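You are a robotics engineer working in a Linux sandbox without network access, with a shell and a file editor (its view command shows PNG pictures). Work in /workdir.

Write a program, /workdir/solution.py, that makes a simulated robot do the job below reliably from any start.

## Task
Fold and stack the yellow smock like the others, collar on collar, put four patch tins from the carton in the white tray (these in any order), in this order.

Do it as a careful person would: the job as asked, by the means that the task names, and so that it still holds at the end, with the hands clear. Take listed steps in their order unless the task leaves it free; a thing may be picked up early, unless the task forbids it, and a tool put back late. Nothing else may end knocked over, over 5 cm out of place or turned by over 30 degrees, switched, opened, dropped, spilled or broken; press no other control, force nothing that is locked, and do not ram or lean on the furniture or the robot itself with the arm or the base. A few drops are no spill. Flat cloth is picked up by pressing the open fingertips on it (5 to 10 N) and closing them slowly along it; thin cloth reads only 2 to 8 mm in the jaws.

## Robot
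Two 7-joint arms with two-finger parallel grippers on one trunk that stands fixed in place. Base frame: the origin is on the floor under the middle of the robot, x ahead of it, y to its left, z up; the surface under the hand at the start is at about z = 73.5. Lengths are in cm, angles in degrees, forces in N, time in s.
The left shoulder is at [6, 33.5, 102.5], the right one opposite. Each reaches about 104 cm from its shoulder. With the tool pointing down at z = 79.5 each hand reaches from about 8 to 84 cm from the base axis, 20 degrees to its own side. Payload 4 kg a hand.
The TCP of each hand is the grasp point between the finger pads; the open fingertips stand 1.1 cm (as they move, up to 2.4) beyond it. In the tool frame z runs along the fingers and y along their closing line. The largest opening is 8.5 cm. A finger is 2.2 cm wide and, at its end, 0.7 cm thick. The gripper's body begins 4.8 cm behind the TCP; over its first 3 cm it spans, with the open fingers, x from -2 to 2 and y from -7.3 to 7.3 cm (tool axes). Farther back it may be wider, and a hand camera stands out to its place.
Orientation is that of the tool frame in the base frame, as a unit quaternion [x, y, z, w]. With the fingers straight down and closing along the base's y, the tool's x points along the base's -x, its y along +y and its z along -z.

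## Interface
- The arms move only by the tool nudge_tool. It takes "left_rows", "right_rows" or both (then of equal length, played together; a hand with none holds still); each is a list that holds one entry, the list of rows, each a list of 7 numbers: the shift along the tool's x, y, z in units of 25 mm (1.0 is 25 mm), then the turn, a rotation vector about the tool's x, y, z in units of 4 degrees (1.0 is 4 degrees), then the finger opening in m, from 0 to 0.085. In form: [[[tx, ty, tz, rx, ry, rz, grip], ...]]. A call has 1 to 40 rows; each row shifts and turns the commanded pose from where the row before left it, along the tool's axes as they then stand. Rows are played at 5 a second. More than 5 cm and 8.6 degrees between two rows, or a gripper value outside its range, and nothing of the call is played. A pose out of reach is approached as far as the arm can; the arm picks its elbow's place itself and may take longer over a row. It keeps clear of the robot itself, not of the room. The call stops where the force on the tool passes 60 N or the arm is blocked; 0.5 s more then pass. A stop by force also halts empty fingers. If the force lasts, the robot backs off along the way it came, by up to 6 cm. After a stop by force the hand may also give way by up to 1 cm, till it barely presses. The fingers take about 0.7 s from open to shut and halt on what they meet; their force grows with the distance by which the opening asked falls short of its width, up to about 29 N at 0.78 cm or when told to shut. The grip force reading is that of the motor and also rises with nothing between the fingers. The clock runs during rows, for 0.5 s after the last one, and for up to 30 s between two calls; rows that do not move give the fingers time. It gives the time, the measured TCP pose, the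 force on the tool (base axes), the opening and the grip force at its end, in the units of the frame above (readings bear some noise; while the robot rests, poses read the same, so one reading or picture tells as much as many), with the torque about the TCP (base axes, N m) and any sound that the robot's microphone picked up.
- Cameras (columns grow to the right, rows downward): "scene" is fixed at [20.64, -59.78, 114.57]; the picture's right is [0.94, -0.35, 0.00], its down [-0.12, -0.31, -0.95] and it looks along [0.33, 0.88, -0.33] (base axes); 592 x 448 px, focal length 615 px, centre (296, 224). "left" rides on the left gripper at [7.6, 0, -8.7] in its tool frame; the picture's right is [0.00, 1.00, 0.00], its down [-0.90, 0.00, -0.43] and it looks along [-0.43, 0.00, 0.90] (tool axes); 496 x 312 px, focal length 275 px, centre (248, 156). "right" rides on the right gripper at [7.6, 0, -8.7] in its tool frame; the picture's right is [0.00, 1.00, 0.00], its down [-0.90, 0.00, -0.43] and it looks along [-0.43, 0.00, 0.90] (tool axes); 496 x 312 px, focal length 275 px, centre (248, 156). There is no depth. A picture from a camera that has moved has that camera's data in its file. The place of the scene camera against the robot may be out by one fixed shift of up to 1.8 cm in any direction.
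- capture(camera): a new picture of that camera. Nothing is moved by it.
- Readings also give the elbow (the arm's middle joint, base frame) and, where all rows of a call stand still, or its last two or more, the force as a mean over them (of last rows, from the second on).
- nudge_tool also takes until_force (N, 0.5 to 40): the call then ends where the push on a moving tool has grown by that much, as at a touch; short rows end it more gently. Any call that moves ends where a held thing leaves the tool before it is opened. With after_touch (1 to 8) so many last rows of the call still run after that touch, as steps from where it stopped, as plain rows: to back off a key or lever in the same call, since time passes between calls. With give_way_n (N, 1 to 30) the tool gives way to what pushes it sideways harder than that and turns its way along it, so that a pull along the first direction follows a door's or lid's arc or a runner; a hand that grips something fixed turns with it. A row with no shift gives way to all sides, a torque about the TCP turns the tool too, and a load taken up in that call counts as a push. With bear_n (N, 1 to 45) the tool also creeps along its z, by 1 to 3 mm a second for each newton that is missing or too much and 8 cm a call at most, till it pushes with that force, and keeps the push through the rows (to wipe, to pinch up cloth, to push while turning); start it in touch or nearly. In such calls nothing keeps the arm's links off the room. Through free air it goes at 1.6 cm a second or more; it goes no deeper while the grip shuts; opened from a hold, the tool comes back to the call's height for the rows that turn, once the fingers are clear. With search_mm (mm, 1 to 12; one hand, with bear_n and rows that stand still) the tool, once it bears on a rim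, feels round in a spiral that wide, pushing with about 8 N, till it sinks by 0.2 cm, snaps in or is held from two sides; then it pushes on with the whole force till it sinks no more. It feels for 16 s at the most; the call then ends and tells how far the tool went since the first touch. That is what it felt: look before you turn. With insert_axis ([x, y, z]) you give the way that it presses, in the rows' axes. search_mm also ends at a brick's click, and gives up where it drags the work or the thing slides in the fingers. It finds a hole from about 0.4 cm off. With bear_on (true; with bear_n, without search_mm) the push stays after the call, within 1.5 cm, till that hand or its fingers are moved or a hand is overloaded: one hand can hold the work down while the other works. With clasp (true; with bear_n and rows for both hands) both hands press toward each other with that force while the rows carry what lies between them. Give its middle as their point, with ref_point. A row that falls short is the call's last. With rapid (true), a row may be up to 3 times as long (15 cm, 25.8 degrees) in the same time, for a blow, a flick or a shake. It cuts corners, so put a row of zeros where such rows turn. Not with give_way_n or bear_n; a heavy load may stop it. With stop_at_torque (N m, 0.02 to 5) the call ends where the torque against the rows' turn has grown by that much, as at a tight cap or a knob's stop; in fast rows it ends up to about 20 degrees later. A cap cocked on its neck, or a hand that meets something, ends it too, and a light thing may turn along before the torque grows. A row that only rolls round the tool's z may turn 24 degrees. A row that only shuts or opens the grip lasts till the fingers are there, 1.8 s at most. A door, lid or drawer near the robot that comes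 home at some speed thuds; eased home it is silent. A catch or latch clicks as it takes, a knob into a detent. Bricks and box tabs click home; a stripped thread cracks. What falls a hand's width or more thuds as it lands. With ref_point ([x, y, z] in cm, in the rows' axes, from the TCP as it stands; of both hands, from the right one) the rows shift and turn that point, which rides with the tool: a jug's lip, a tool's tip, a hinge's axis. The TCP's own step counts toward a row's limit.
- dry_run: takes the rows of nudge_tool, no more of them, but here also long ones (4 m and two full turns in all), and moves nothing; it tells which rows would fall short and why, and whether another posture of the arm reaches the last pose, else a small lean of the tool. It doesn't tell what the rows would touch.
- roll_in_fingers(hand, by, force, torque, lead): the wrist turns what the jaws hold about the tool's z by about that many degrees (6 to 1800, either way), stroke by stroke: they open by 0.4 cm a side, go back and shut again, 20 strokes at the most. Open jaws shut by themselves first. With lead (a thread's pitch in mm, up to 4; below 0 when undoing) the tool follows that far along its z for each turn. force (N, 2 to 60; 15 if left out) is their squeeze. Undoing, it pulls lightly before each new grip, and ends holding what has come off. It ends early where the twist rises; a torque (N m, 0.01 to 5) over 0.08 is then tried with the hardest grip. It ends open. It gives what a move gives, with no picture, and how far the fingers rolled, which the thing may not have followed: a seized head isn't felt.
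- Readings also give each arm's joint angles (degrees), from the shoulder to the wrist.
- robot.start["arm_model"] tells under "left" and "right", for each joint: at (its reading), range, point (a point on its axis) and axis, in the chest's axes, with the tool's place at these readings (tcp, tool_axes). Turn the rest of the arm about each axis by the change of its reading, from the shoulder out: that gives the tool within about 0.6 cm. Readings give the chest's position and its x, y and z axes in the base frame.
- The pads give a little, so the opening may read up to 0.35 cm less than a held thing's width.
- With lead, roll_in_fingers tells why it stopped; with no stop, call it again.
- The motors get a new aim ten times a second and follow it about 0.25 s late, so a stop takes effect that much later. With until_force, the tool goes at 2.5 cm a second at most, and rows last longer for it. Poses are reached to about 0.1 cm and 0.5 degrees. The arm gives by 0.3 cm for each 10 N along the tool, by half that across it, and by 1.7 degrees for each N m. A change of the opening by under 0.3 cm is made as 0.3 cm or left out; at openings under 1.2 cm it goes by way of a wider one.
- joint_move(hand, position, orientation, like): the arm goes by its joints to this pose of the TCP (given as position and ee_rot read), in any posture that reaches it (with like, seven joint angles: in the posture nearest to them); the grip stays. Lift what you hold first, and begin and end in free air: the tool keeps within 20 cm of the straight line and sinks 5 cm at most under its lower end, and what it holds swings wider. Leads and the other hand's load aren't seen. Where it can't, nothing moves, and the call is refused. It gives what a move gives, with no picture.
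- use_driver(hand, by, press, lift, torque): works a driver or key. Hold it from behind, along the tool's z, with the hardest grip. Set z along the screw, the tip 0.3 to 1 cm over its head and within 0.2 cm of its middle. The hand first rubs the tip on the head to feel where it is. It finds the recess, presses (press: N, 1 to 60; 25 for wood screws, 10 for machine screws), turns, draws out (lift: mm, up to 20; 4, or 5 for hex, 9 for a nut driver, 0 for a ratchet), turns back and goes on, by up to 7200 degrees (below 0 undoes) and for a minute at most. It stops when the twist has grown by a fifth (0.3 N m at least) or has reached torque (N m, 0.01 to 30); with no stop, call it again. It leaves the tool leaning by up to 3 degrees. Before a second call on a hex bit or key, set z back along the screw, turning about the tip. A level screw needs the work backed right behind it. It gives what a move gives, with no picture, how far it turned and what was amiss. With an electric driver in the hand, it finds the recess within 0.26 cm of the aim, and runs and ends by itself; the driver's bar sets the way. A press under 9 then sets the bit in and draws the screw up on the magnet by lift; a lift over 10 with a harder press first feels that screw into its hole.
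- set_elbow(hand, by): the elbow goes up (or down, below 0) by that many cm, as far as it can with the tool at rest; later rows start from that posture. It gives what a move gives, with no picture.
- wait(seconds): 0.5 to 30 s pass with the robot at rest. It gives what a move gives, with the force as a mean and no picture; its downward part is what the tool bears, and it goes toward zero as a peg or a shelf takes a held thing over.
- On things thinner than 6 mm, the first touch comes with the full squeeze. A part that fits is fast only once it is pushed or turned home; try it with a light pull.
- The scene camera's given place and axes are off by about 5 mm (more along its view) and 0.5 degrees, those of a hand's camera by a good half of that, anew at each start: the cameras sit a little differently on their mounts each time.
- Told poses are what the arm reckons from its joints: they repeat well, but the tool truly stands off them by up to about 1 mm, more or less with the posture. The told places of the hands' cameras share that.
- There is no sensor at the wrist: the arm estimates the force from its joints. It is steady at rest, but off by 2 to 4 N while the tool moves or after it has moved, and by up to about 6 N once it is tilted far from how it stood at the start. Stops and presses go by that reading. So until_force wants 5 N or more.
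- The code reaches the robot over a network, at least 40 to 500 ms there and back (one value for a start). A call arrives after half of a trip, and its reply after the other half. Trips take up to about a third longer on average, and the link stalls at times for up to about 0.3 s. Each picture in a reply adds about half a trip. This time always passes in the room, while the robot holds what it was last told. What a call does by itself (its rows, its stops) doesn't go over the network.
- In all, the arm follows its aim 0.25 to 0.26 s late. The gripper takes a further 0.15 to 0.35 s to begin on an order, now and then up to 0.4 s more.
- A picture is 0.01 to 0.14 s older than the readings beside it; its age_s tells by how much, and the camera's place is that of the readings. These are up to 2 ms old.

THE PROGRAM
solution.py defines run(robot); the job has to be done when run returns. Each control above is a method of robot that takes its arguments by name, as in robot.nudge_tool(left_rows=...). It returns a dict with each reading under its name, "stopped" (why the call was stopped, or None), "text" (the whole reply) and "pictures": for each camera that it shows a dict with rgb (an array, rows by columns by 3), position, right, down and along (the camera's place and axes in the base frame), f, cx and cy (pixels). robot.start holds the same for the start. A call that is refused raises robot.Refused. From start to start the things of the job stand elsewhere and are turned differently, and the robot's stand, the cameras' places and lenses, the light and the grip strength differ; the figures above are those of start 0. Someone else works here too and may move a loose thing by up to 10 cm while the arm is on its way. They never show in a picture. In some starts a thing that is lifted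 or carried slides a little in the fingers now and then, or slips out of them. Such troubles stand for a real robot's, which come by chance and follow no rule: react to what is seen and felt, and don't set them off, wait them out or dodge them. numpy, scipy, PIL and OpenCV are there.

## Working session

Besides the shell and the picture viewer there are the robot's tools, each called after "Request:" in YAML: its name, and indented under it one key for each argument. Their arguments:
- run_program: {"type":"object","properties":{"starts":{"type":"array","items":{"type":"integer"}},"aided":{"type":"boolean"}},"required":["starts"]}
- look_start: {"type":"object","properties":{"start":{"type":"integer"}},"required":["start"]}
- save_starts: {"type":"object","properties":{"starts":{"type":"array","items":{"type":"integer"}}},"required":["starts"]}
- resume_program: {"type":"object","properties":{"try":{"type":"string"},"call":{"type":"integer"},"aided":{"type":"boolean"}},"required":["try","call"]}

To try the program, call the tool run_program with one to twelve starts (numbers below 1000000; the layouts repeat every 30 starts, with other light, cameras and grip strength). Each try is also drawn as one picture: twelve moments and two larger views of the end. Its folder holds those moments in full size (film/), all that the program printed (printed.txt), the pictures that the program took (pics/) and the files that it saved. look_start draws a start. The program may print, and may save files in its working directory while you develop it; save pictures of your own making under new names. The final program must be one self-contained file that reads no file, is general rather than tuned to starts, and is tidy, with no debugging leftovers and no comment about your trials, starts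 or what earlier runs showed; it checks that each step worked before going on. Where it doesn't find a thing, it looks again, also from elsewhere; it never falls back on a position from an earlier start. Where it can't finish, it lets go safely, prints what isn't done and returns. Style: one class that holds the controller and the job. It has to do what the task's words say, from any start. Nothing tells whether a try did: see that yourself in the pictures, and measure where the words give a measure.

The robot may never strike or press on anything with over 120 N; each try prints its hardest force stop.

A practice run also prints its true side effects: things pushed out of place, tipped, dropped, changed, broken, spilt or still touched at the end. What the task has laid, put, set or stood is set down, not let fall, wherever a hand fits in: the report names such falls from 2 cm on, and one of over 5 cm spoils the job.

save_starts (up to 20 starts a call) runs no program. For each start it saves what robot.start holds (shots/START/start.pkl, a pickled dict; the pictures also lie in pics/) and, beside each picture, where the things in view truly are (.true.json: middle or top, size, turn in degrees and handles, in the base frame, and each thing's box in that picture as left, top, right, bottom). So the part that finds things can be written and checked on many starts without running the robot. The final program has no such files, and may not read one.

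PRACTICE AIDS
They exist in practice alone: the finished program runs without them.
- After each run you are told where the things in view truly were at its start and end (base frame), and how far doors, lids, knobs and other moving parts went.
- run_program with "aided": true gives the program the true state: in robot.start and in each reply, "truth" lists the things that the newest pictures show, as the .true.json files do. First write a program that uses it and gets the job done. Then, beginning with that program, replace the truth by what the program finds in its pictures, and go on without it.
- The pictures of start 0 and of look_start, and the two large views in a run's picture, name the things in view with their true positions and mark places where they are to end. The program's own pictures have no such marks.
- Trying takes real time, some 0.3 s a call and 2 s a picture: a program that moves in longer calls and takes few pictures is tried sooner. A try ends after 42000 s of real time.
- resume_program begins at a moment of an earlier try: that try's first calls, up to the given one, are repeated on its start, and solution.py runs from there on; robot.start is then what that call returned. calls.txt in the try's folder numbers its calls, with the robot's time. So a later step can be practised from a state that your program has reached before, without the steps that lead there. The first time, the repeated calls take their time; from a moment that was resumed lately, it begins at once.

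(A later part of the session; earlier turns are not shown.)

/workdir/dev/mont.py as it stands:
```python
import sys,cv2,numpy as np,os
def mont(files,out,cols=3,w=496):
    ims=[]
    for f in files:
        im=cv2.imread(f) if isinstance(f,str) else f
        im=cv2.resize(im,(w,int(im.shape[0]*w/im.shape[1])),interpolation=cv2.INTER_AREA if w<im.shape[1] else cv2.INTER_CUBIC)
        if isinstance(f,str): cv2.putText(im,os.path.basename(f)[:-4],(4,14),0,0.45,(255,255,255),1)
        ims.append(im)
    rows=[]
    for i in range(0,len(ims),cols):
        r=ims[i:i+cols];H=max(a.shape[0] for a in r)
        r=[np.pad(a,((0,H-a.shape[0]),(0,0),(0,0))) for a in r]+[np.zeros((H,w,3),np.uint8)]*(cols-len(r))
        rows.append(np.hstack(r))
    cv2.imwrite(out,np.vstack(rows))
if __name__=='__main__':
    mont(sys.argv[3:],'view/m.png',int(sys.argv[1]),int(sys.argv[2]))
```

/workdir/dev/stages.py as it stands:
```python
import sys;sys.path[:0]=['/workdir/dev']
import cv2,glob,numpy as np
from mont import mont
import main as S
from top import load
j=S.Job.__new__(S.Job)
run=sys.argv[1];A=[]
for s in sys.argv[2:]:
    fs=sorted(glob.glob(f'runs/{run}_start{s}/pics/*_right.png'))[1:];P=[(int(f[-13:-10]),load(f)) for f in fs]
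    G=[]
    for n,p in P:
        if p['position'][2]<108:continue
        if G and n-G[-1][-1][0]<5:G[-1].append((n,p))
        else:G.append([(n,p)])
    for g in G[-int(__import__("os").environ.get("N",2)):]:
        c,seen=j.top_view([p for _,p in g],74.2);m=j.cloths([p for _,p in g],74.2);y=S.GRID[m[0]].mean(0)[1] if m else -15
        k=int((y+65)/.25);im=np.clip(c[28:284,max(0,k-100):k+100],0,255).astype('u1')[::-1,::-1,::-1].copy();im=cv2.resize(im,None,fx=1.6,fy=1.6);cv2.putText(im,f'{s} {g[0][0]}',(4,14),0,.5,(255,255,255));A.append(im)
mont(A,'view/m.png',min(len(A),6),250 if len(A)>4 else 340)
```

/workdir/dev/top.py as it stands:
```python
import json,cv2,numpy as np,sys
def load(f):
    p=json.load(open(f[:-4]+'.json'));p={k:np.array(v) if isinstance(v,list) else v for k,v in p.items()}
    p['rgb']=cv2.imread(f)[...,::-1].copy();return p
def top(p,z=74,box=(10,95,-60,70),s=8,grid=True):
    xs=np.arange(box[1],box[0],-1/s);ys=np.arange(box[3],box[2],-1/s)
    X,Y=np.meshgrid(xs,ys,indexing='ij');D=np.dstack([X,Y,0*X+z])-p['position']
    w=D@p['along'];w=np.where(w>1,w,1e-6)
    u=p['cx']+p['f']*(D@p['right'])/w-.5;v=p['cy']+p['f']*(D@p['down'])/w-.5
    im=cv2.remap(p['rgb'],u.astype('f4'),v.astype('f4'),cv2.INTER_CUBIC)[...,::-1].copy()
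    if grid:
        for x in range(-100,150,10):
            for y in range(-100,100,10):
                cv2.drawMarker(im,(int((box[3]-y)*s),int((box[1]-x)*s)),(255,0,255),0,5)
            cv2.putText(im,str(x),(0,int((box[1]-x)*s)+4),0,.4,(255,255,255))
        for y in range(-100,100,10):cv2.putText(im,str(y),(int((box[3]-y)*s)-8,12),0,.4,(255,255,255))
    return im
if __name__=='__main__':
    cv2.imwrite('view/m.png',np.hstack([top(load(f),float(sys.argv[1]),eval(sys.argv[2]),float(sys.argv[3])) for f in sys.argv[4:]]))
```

Request:
run_program:
  starts: [303,306,308,311,319,322,324,328]
  aided: true

```text
start 303: the program ran to its end; ended at 220 s after 90 calls; force stops 0; side effects: none; picture: runs/027_start303/film.png
truly, at the start (base frame, cm): yellow rain smock middle [49.2, -17.0, 73.9], its own corners (two of the hem, then the upper outer ends) [[74.5, -35.9, 74.2], [75.6, -0.2, 74.7], [37.6, 10.6, 74.5], [36.0, -43.8, 74.5]], the middle of its top edge [26.8, -16.3, 73.7], 100% lying open; patch tin middle [69.8, 25.7, 75.2], turned -10.0 degrees; white tray top [68.1, 46.0, 73.9], turned -77.0 degrees; patch tin middle [66.0, 18.2, 75.2], turned -56.0 degrees; patch tin middle [73.9, 14.3, 75.2], turned -33.0 degrees; patch tin middle [77.6, 21.8, 75.2], turned 13.0 degrees; order tray middle [68.1, 46.0, 75.0], turned -77.0 degrees; folded rain smock middle [38.1, 25.5, 79.6], turned -89.0 degrees; folded rain smock middle [38.2, 26.6, 77.5], turned -88.0 degrees; folded rain smock middle [37.8, 25.5, 75.6], turned -90.0 degrees; brown work board middle [38.3, 25.6, 74.0], turned -89.0 degrees; carton middle [71.8, 20.0, 74.2], turned -26.0 degrees
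truly, at the end (base frame, cm): yellow rain smock middle [36.3, 25.7, 81.9], its own corners (two of the hem, then the upper outer ends) [[48.0, 28.3, 81.6], [48.1, 19.6, 81.7], [40.5, 30.9, 82.3], [42.0, 21.3, 81.4]], the middle of its top edge [48.6, 25.5, 81.4], 28% lying open; patch tin middle [69.8, 25.7, 75.2], turned -10.0 degrees; patch tin middle [66.0, 18.2, 75.2], turned -56.0 degrees; patch tin middle [73.9, 14.3, 75.2], turned -33.0 degrees; patch tin middle [77.6, 21.8, 75.2], turned 13.0 degrees; folded rain smock middle [38.1, 25.5, 79.6], turned -89.0 degrees; folded rain smock middle [38.2, 26.6, 77.5], turned -88.0 degrees; folded rain smock middle [37.8, 25.5, 75.6], turned -90.0 degrees; brown work board middle [38.3, 25.6, 74.0], turned -89.0 degrees; smock tub middle [64.6, -58.3, 77.0], turned -93.0 degrees

start 306: the program ran to its end; ended at 233 s after 90 calls; force stops 0; side effects: none; picture: runs/027_start306/film.png
truly, at the start (base frame, cm): yellow rain smock middle [49.2, -17.0, 73.9], its own corners (two of the hem, then the upper outer ends) [[75.2, -35.1, 74.2], [75.0, 0.7, 74.7], [36.7, 10.1, 74.5], [36.9, -44.3, 74.5]], the middle of its top edge [26.8, -17.1, 73.7], 100% lying open; patch tin middle [75.2, 18.4, 75.2], turned -5.0 degrees; patch tin middle [74.9, 26.8, 75.2], turned 41.0 degrees; patch tin middle [66.1, 26.5, 75.2], turned 18.0 degrees; patch tin middle [66.4, 18.1, 75.2], turned -28.0 degrees; folded rain smock middle [40.1, 25.1, 79.6], turned -90.0 degrees; folded rain smock middle [40.3, 26.1, 77.5], turned -89.0 degrees; folded rain smock middle [39.9, 25.1, 75.6], turned -91.0 degrees; brown work board middle [40.3, 25.2, 74.0], turned -90.0 degrees; carton middle [70.7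, 22.5, 74.2], turned 2.0 degrees; order tray middle [68.9, 49.9, 75.0], turned -108.0 degrees
truly, at the end (base frame, cm): yellow rain smock middle [39.3, 25.6, 81.9], its own corners (two of the hem, then the upper outer ends) [[49.9, 28.9, 81.6], [51.4, 16.4, 81.5], [44.4, 30.0, 82.3], [44.8, 20.4, 81.2]], the middle of its top edge [52.2, 26.4, 81.1], 28% lying open; patch tin middle [75.2, 18.4, 75.2], turned -5.0 degrees; patch tin middle [74.9, 26.8, 75.2], turned 41.0 degrees; patch tin middle [66.1, 26.5, 75.2], turned 18.0 degrees; patch tin middle [66.4, 18.1, 75.2], turned -28.0 degrees; folded rain smock middle [40.1, 25.1, 79.6], turned -90.0 degrees; folded rain smock middle [40.3, 26.1, 77.5], turned -89.0 degrees; folded rain smock middle [39.8, 25.1, 75.6], turned -91.0 degrees; brown work board middle [40.3, 25.2, 74.0], turned -90.0 degrees; smock tub middle [64.9, -57.3, 77.0], turned -89.0 degrees

start 308: the program ran to its end; ended at 225 s after 90 calls; force stops 0; side effects: none; picture: runs/027_start308/film.png
truly, at the start (base frame, cm): yellow rain smock middle [49.2, -22.0, 73.9], its own corners (two of the hem, then the upper outer ends) [[75.2, -40.1, 74.2], [75.0, -4.3, 74.7], [36.7, 5.1, 74.5], [36.9, -49.2, 74.5]], the middle of its top edge [26.8, -22.1, 73.7], 100% lying open; patch tin middle [68.2, 17.4, 75.2], turned 45.0 degrees; white tray top [69.7, 43.7, 73.9], turned -87.0 degrees; patch tin middle [72.2, 10.1, 75.2], turned -1.0 degrees; patch tin middle [75.9, 21.6, 75.2], turned 68.0 degrees; patch tin middle [79.9, 14.3, 75.2], turned 22.0 degrees; folded rain smock middle [38.3, 26.6, 79.6], turned -80.0 degrees; folded rain smock middle [38.1, 27.6, 77.5], turned -79.0 degrees; folded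 rain smock middle [38.1, 26.6, 75.6], turned -81.0 degrees; brown work board middle [38.5, 26.7, 74.0], turned -80.0 degrees; order tray middle [69.7, 43.7, 75.0], turned -87.0 degrees; carton middle [74.0, 15.8, 74.2], turned 29.0 degrees
truly, at the end (base frame, cm): yellow rain smock middle [37.0, 26.9, 81.9], its own corners (two of the hem, then the upper outer ends) [[47.3, 30.8, 81.6], [49.9, 20.5, 81.5], [40.0, 32.7, 82.2], [43.8, 23.5, 81.2]], the middle of its top edge [49.5, 29.6, 81.0], 30% lying open; patch tin middle [68.2, 17.4, 75.2], turned 45.0 degrees; patch tin middle [72.2, 10.1, 75.2], turned -1.0 degrees; patch tin middle [75.9, 21.6, 75.2], turned 68.0 degrees; patch tin middle [79.9, 14.3, 75.2], turned 22.0 degrees; folded rain smock middle [38.3, 26.6, 79.6], turned -80.0 degrees; folded rain smock middle [38.1, 27.6, 77.5], turned -79.0 degrees; folded rain smock middle [38.0, 26.6, 75.6], turned -81.0 degrees; brown work board middle [38.5, 26.7, 74.0], turned -80.0 degrees

start 311: the program ran to its end; ended at 219 s after 90 calls; force stops 0; side effects: none; picture: runs/027_start311/film.png
truly, at the start (base frame, cm): yellow rain smock middle [49.2, -17.0, 73.9], its own corners (two of the hem, then the upper outer ends) [[75.5, -34.6, 74.2], [74.7, 1.2, 74.7], [36.1, 9.8, 74.5], [37.5, -44.5, 74.5]], the middle of its top edge [26.8, -17.6, 73.7], 100% lying open; patch tin middle [78.7, 19.0, 75.2], turned 53.0 degrees; white tray top [70.9, 46.6, 73.9], turned -99.0 degrees; patch tin middle [74.3, 11.4, 75.2], turned 30.0 degrees; patch tin middle [67.0, 15.6, 75.2], turned 76.0 degrees; patch tin middle [71.4, 23.2, 75.2], turned 99.0 degrees; folded rain smock middle [37.9, 27.9, 79.6], turned -87.0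 degrees; folded rain smock middle [37.8, 29.1, 77.5], turned -86.0 degrees; folded rain smock middle [37.6, 27.9, 75.6], turned -88.0 degrees; brown work board middle [38.1, 27.9, 74.0], turned -87.0 degrees; order tray middle [70.9, 46.6, 75.0], turned -99.0 degrees; carton middle [72.9, 17.3, 74.2], turned 60.0 degrees
truly, at the end (base frame, cm): yellow rain smock middle [36.9, 28.1, 81.8], its own corners (two of the hem, then the upper outer ends) [[47.3, 31.1, 81.6], [47.2, 24.3, 81.6], [42.7, 32.7, 82.2], [43.8, 24.7, 81.5]], the middle of its top edge [49.6, 28.7, 80.8], 29% lying open; patch tin middle [78.7, 19.0, 75.2], turned 53.0 degrees; patch tin middle [74.3, 11.4, 75.2], turned 30.0 degrees; patch tin middle [67.0, 15.6, 75.2], turned 76.0 degrees; patch tin middle [71.4, 23.2, 75.2], turned 99.0 degrees; folded rain smock middle [37.8, 27.9, 79.6], turned -87.0 degrees; folded rain smock middle [37.8, 29.1, 77.5], turned -86.0 degrees; folded rain smock middle [37.6, 27.9, 75.6], turned -88.0 degrees; brown work board middle [38.1, 27.9, 74.0], turned -87.0 degrees; smock tub middle [66.4, -57.0, 77.0], turned -91.0 degrees

start 319: the program ran to its end; ended at 252 s after 86 calls; force stops 0; side effects: none; picture: runs/027_start319/film.png
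truly, at the start (base frame, cm): yellow rain smock middle [49.2, -12.1, 73.9], its own corners (two of the hem, then the upper outer ends) [[76.0, -28.8, 74.2], [74.2, 6.9, 74.7], [35.4, 14.4, 74.5], [38.3, -39.9, 74.5]], the middle of its top edge [26.8, -13.2, 73.7], 100% lying open; patch tin middle [73.0, 18.0, 75.2], turned -49.0 degrees; white tray top [71.3, 48.3, 73.9], turned -69.0 degrees; patch tin middle [64.6, 17.6, 75.2], turned -95.0 degrees; patch tin middle [64.2, 26.4, 75.2], turned -118.0 degrees; patch tin middle [72.6, 26.8, 75.2], turned -72.0 degrees; folded rain smock middle [38.3, 33.8, 79.6], turned -97.0 degrees; folded rain smock middle [39.1, 34.3, 77.5], turned -96.0 degrees; folded rain smock middle [38.0, 33.8, 75.6], turned -98.0 degrees; brown work board middle [38.5, 33.8, 74.0], turned -97.0 degrees; carton middle [68.6, 22.2, 74.2], turned -88.0 degrees; order tray middle [71.3, 48.3, 75.0], turned -69.0 degrees
truly, at the end (base frame, cm): yellow rain smock middle [38.1, 33.7, 81.9], its own corners (two of the hem, then the upper outer ends) [[49.3, 35.4, 81.7], [48.7, 28.4, 81.6], [42.9, 37.4, 82.3], [45.0, 30.7, 81.3]], the middle of its top edge [50.6, 31.9, 81.5], 29% lying open; patch tin middle [73.0, 18.0, 75.2], turned -49.0 degrees; white tray top [71.3, 48.3, 73.9], turned -69.0 degrees; patch tin middle [64.6, 17.6, 75.2], turned -95.0 degrees; patch tin middle [64.2, 26.4, 75.2], turned -118.0 degrees; patch tin middle [72.6, 26.8, 75.2], turned -72.0 degrees; folded rain smock middle [38.2, 33.8, 79.6], turned -97.0 degrees; folded rain smock middle [39.0, 34.3, 77.5], turned -96.0 degrees; folded rain smock middle [38.0, 33.8, 75.6], turned -98.0 degrees; brown work board middle [38.5, 33.8, 74.0], turned -97.0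 degrees; smock tub middle [66.4, -52.0, 77.0], turned -94.0 degrees

start 322: the program ran to its end; ended at 221 s after 86 calls; force stops 0; side effects: none; picture: runs/027_start322/film.png
truly, at the start (base frame, cm): yellow rain smock middle [49.2, -12.0, 73.9], its own corners (two of the hem, then the upper outer ends) [[74.7, -30.7, 74.2], [75.5, 5.0, 74.7], [37.4, 15.4, 74.5], [36.2, -38.9, 74.5]], the middle of its top edge [26.8, -11.5, 73.7], 100% lying open; patch tin middle [67.1, 16.5, 75.2], turned -37.0 degrees; white tray top [72.9, 55.2, 73.9], turned -63.0 degrees; patch tin middle [68.1, 24.8, 75.2], turned 9.0 degrees; patch tin middle [76.8, 23.8, 75.2], turned 32.0 degrees; patch tin middle [75.8, 15.4, 75.2], turned -14.0 degrees; folded rain smock middle [38.8, 31.3, 79.6], turned -82.0 degrees; folded rain smock middle [38.6, 32.4, 77.5], turned -82.0 degrees; folded rain smock middle [38.5, 31.2, 75.6], turned -83.0 degrees; brown work board middle [38.9, 31.3, 74.0], turned -83.0 degrees; order tray middle [72.9, 55.2, 75.0], turned -63.0 degrees; carton middle [71.9, 20.1, 74.2], turned -7.0 degrees
truly, at the end (base frame, cm): yellow rain smock middle [38.5, 32.0, 82.0], its own corners (two of the hem, then the upper outer ends) [[48.7, 41.7, 82.3], [49.8, 29.3, 82.1], [42.7, 35.7, 81.8], [47.2, 31.0, 81.6]], the middle of its top edge [51.2, 32.6, 81.3], 30% lying open; patch tin middle [67.1, 16.5, 75.2], turned -37.0 degrees; white tray top [72.9, 55.2, 73.9], turned -63.0 degrees; patch tin middle [68.1, 24.8, 75.2], turned 9.0 degrees; patch tin middle [76.8, 23.8, 75.2], turned 32.0 degrees; patch tin middle [75.8, 15.4, 75.2], turned -14.0 degrees; folded rain smock middle [38.7, 31.3, 79.6], turned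 -82.0 degrees; folded rain smock middle [38.6, 32.4, 77.5], turned -82.0 degrees; folded rain smock middle [38.5, 31.2, 75.6], turned -83.0 degrees; smock tub middle [63.9, -53.6, 77.0], turned -92.0 degrees; brown work board middle [38.9, 31.3, 74.0], turned -83.0 degrees

start 324: the program ran to its end; ended at 230 s after 90 calls; force stops 0; side effects: none; picture: runs/027_start324/film.png
truly, at the start (base frame, cm): yellow rain smock middle [54.2, -2.0, 73.9], its own corners (two of the hem, then the upper outer ends) [[79.4, -21.0, 74.2], [80.7, 14.7, 74.7], [42.7, 25.6, 74.5], [40.9, -28.7, 74.5]], the middle of its top edge [31.8, -1.2, 73.7], 100% lying open; patch tin middle [75.1, 34.6, 75.2], turned 155.0 degrees; white tray top [70.3, 59.2, 73.9], turned -93.0 degrees; patch tin middle [75.9, 26.3, 75.2], turned -159.0 degrees; patch tin middle [67.1, 25.4, 75.2], turned -136.0 degrees; patch tin middle [66.4, 33.8, 75.2], turned 178.0 degrees; folded rain smock middle [42.3, 41.0, 79.6], turned -95.0 degrees; folded rain smock middle [43.1, 41.6, 77.5], turned -95.0 degrees; folded rain smock middle [42.0, 41.0, 75.6], turned -96.0 degrees; brown work board middle [42.5, 41.0, 74.0], turned -95.0 degrees; order tray middle [70.3, 59.2, 75.0], turned -93.0 degrees; carton middle [71.1, 30.0, 74.2], turned -175.0 degrees
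truly, at the end (base frame, cm): yellow rain smock middle [41.5, 40.7, 81.8], its own corners (two of the hem, then the upper outer ends) [[53.0, 42.7, 81.6], [52.3, 37.1, 81.7], [46.9, 44.5, 82.2], [46.5, 35.9, 81.6]], the middle of its top edge [53.8, 39.6, 81.5], 28% lying open; patch tin middle [75.1, 34.6, 75.2], turned 155.0 degrees; patch tin middle [75.9, 26.3, 75.2], turned -159.0 degrees; patch tin middle [67.1, 25.4, 75.2], turned -136.0 degrees; patch tin middle [66.4, 33.8, 75.2], turned 178.0 degrees; folded rain smock middle [42.3, 41.0, 79.6], turned -95.0 degrees; folded rain smock middle [43.1, 41.6, 77.5], turned -95.0 degrees; folded rain smock middle [42.0, 41.0, 75.6], turned -96.0 degrees; brown work board middle [42.5, 41.0, 74.0], turned -95.0 degrees; smock tub middle [70.8, -43.9, 77.0], turned -95.0 degrees

start 328: the program ran to its end; ended at 227 s after 86 calls; force stops 0; side effects: none; picture: runs/027_start328/film.png
truly, at the start (base frame, cm): yellow rain smock middle [49.2, -12.0, 73.9], its own corners (two of the hem, then the upper outer ends) [[74.9, -30.4, 74.2], [75.3, 5.4, 74.7], [37.0, 15.3, 74.5], [36.6, -39.1, 74.5]], the middle of its top edge [26.8, -11.8, 73.7], 100% lying open; patch tin middle [67.3, 30.5, 75.2], turned -168.0 degrees; white tray top [73.2, 54.3, 73.9], turned -121.0 degrees; patch tin middle [78.4, 25.4, 75.2], turned -145.0 degrees; patch tin middle [70.0, 22.6, 75.2], turned -122.0 degrees; patch tin middle [75.6, 33.4, 75.2], turned 169.0 degrees; folded rain smock middle [37.8, 36.1, 79.6], turned -98.0 degrees; folded rain smock middle [38.6, 36.6, 77.5], turned -97.0 degrees; folded rain smock middle [37.6, 36.1, 75.6], turned -99.0 degrees; brown work board middle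 [38.0, 36.1, 74.0], turned -98.0 degrees; carton middle [72.8, 28.0, 74.2], turned -161.0 degrees
truly, at the end (base frame, cm): yellow rain smock middle [37.2, 36.0, 82.0], its own corners (two of the hem, then the upper outer ends) [[48.4, 37.7, 81.6], [47.5, 29.6, 81.6], [42.8, 39.1, 82.1], [42.8, 30.1, 82.1]], the middle of its top edge [49.7, 33.8, 81.3], 29% lying open; patch tin middle [67.3, 30.5, 75.2], turned -168.0 degrees; white tray top [73.2, 54.3, 73.9], turned -121.0 degrees; patch tin middle [78.4, 25.4, 75.2], turned -145.0 degrees; patch tin middle [70.0, 22.6, 75.2], turned -122.0 degrees; patch tin middle [75.6, 33.4, 75.2], turned 169.0 degrees; folded rain smock middle [37.8, 36.1, 79.6], turned -98.0 degrees; folded rain smock middle [38.6, 36.6, 77.5], turned -97.0 degrees; folded rain smock middle [37.5, 36.1, 75.6], turned -99.0 degrees; brown work board middle [38.0, 36.1, 74.0], turned -98.0 degrees; smock tub middle [64.8, -55.9, 77.0], turned -89.0 degrees
```

```bash
cd /workdir; cp dev/main.py solution.py; for s in 303 306 308 311 319 322 324 328; do echo $s; grep -E "NOTE" runs/027_start$s/log.txt | cut -c1-170; cat runs/027_start$s/printed.txt; done; sed -i 's/for g in G\[-2:\]/for g in G[-int(__import__("os").environ.get("N",2)):]/' dev/stages.py; N=3 python3 dev/stages.py 027 303 306 308 311 319 322 324 328; cp view/m.png view/a.png; python3 dev/piles.py 027 303 306 308 311 319 322 324 328
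```

```text
303
NOTE edges [[-17.1, -17.3, -17.2, -16.8, -15.5], [17.7, 17.7, 17.8, 23.6, 26.4]] -9
NOTE edges [[-17.9, -18.2, -18.3, -21.8, -20.8], [8.1, 7.9, 7.9, 7.9, 7.9]] -10
NOTE edges [[-9.7, -9.6, -9.6, -9.6, -9.8], [9.6, 9.7, 9.8, 10.0, 10.2]] -3
306
NOTE edges [[-16.9, -17.1, -16.8, -15.7, -13.9], [17.5, 17.5, 17.6, 23.1, 26.1]] -8
NOTE edges [[-17.7, -17.8, -17.9, -20.0, -18.6], [8.2, 7.9, 7.9, 8.0, 8.0]] -8
NOTE edges [[-10.9, -10.9, -10.6, -10.5, -10.4], [8.5, 8.7, 8.9, 9.1, 9.3]] -4
308
NOTE edges [[-17.1, -17.2, -16.9, -15.9, -14.3], [17.7, 17.8, 18.0, 23.6, 26.4]] -13
NOTE edges [[-18.2, -18.1, -18.0, -20.7, -20.2], [8.0, 8.0, 8.0, 8.0, 8.1]] -13
NOTE edges [[-10.8, -10.5, -10.2, -10.1, -10.0], [9.2, 9.3, 9.5, 9.7, 10.0]] -7
311
NOTE edges [[-17.2, -17.3, -16.8, -15.4, -13.7], [17.8, 17.8, 18.0, 23.4, 26.2]] -8
NOTE edges [[-17.8, -18.2, -18.3, -19.9, -19.3], [8.1, 7.8, 7.7, 7.8, 7.9]] -9
NOTE edges [[-10.7, -10.4, -10.3, -10.2, -10.2], [8.9, 9.1, 9.3, 9.5, 10.0]] -3
319
NOTE edges [[-16.6, -16.8, -16.8, -16.9, -15.9], [17.4, 17.6, 17.8, 23.4, 26.2]] -3
NOTE edges [[-17.8, -18.0, -18.1, -21.5, -20.5], [8.4, 8.1, 8.0, 7.9, 8.1]] -3
NOTE edges [[-8.7, -8.7, -8.8, -9.1, -9.3], [10.8, 10.8, 10.8, 10.8, 10.9]] 3
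322
NOTE edges [[-17.0, -17.1, -17.1, -16.8, -15.5], [17.7, 17.5, 17.7, 23.4, 26.3]] -2
NOTE edges [[-17.9, -18.1, -18.1, -21.6, -20.7], [7.7, 7.6, 7.6, 7.6, 7.8]] -3
NOTE edges [[-10.5, -10.6, -10.6, -10.5, -10.3], [8.8, 8.8, 8.9, 9.2, 9.6]] 3
324
NOTE edges [[-17.0, -17.0, -16.9, -16.1, -14.8], [17.7, 17.7, 17.8, 23.4, 26.3]] -1
NOTE edges [[-17.8, -18.1, -18.3, -21.1, -20.0], [8.2, 8.1, 8.0, 7.9, 8.0]] -1
NOTE edges [[-8.8, -8.7, -8.9, -9.3, -9.4], [11.0, 11.0, 10.9, 10.6, 10.7]] 6
328
NOTE edges [[-17.2, -17.3, -17.2, -17.0, -15.8], [17.5, 17.5, 17.6, 23.2, 26.1]] -3
NOTE edges [[-17.8, -17.9, -18.0, -21.7, -20.4], [8.0, 7.8, 7.7, 7.8, 7.9]] -3
NOTE edges [[-11.3, -11.0, -10.6, -10.4, -10.2], [8.3, 8.5, 8.8, 9.1, 9.4]] 3
303 u -14.7 11.5 v -11.6 11.5 size [26.2 23.2] typ v [-11.   11.2]
306 u -13.1 13.2 v -11.4 12.1 size [26.2 23.5] typ v [-10.9  11.4]
308 u -13.9 13.1 v -11.8 12.2 size [27. 24.] typ v [-11.2  11.3]
311 u -13.1 13.4 v -11.1 12.2 size [26.6 23.3] typ v [-10.9  11.3]
319 u -11.9 13.6 v -11.7 12.2 size [25.5 23.8] typ v [-11.   11.2]
322 u -12.2 14.1 v -11.5 12.6 size [26.3 24.1] typ v [-11.4  10.8]
324 u -12.4 13.5 v -11.3 11.4 size [25.9 22.7] typ v [-11.1  11.1]
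328 u -13.5 13.2 v -12.0 11.5 size [26.7 23.5] typ v [-11.2  11.2]
```

View /workdir/view/a.png

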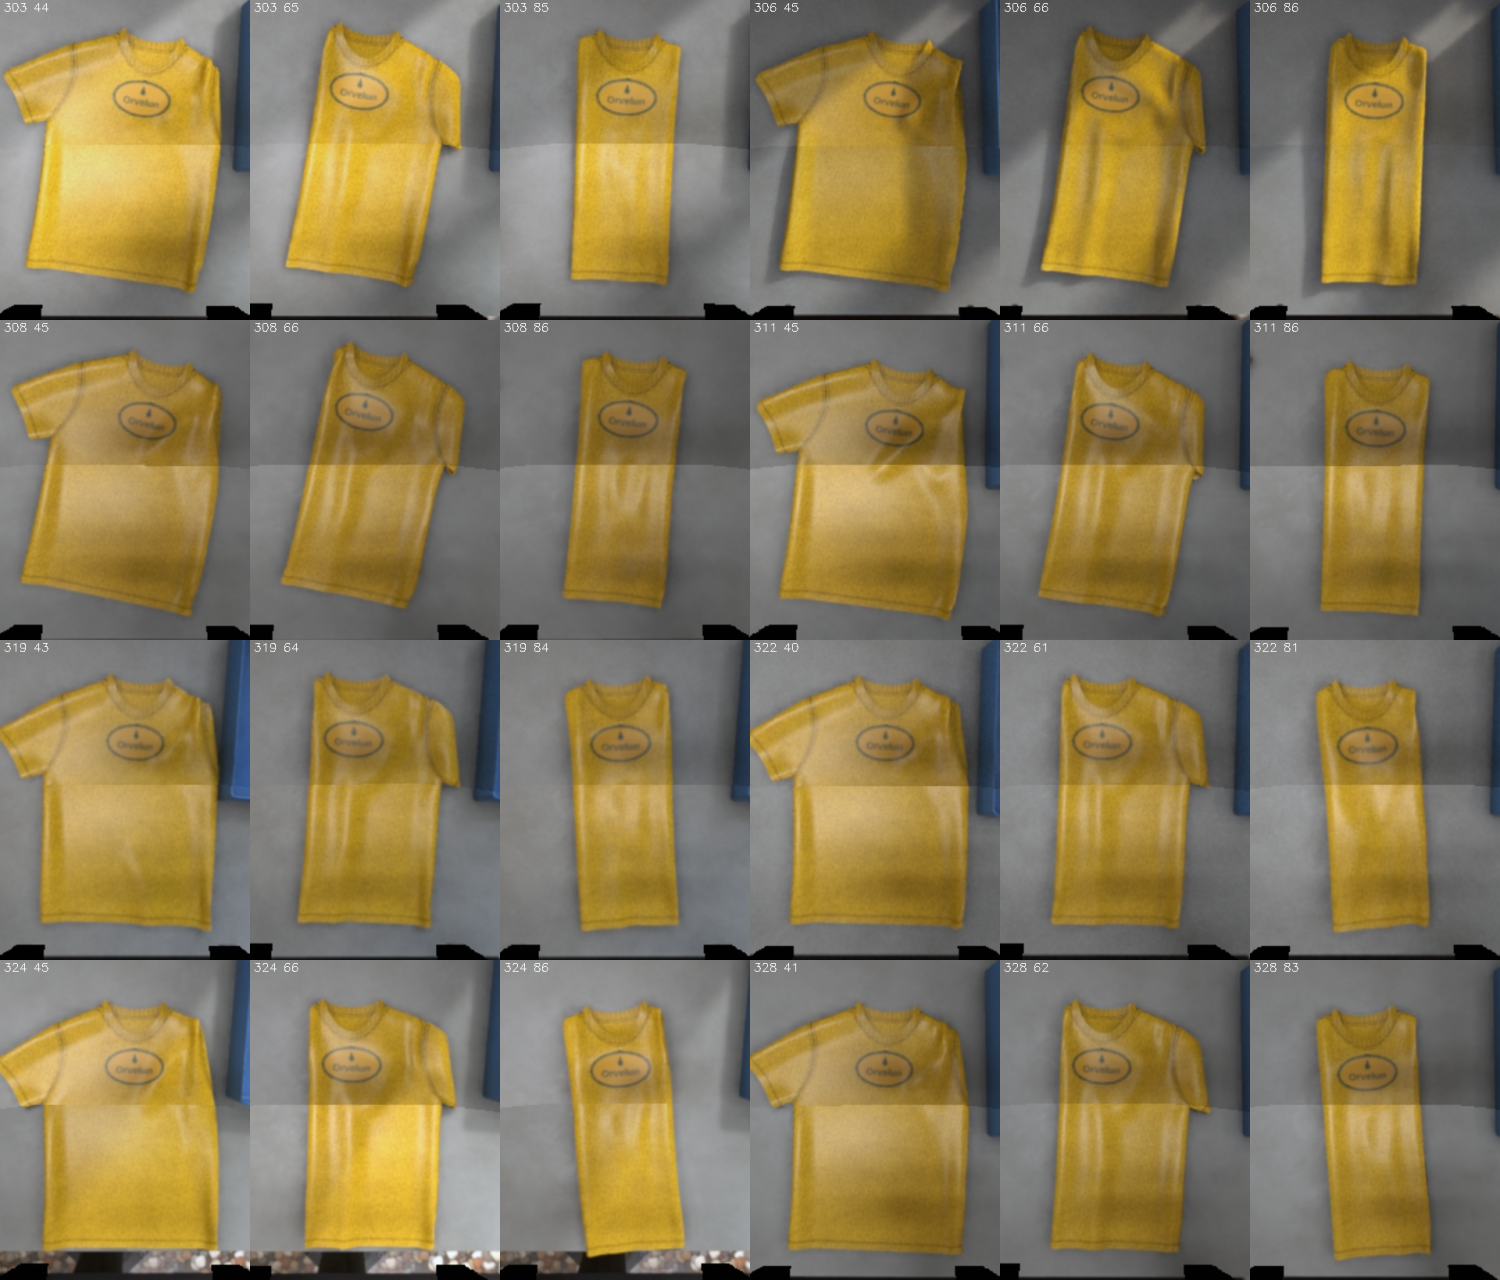

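View /workdir/view/m.png

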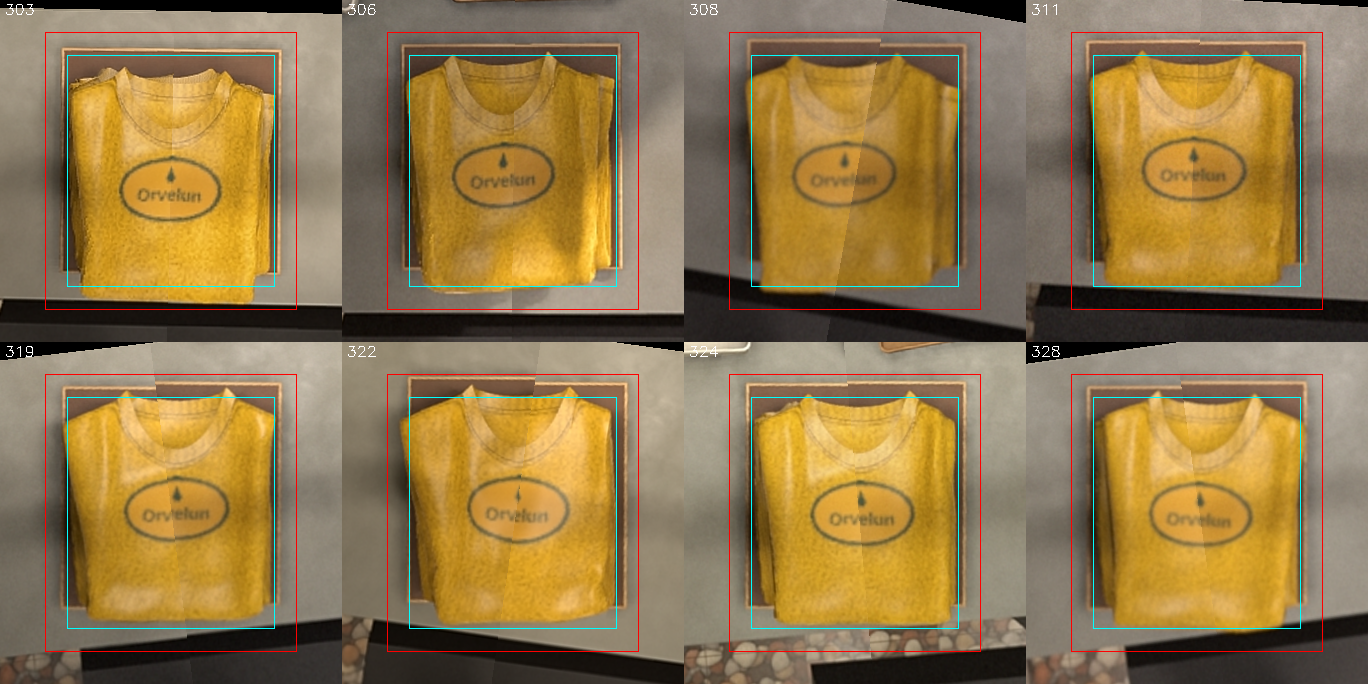

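```bash
cd /workdir; cmp dev/main.py solution.py && echo same; wc -l solution.py
```

```text
same
922 solution.py
```

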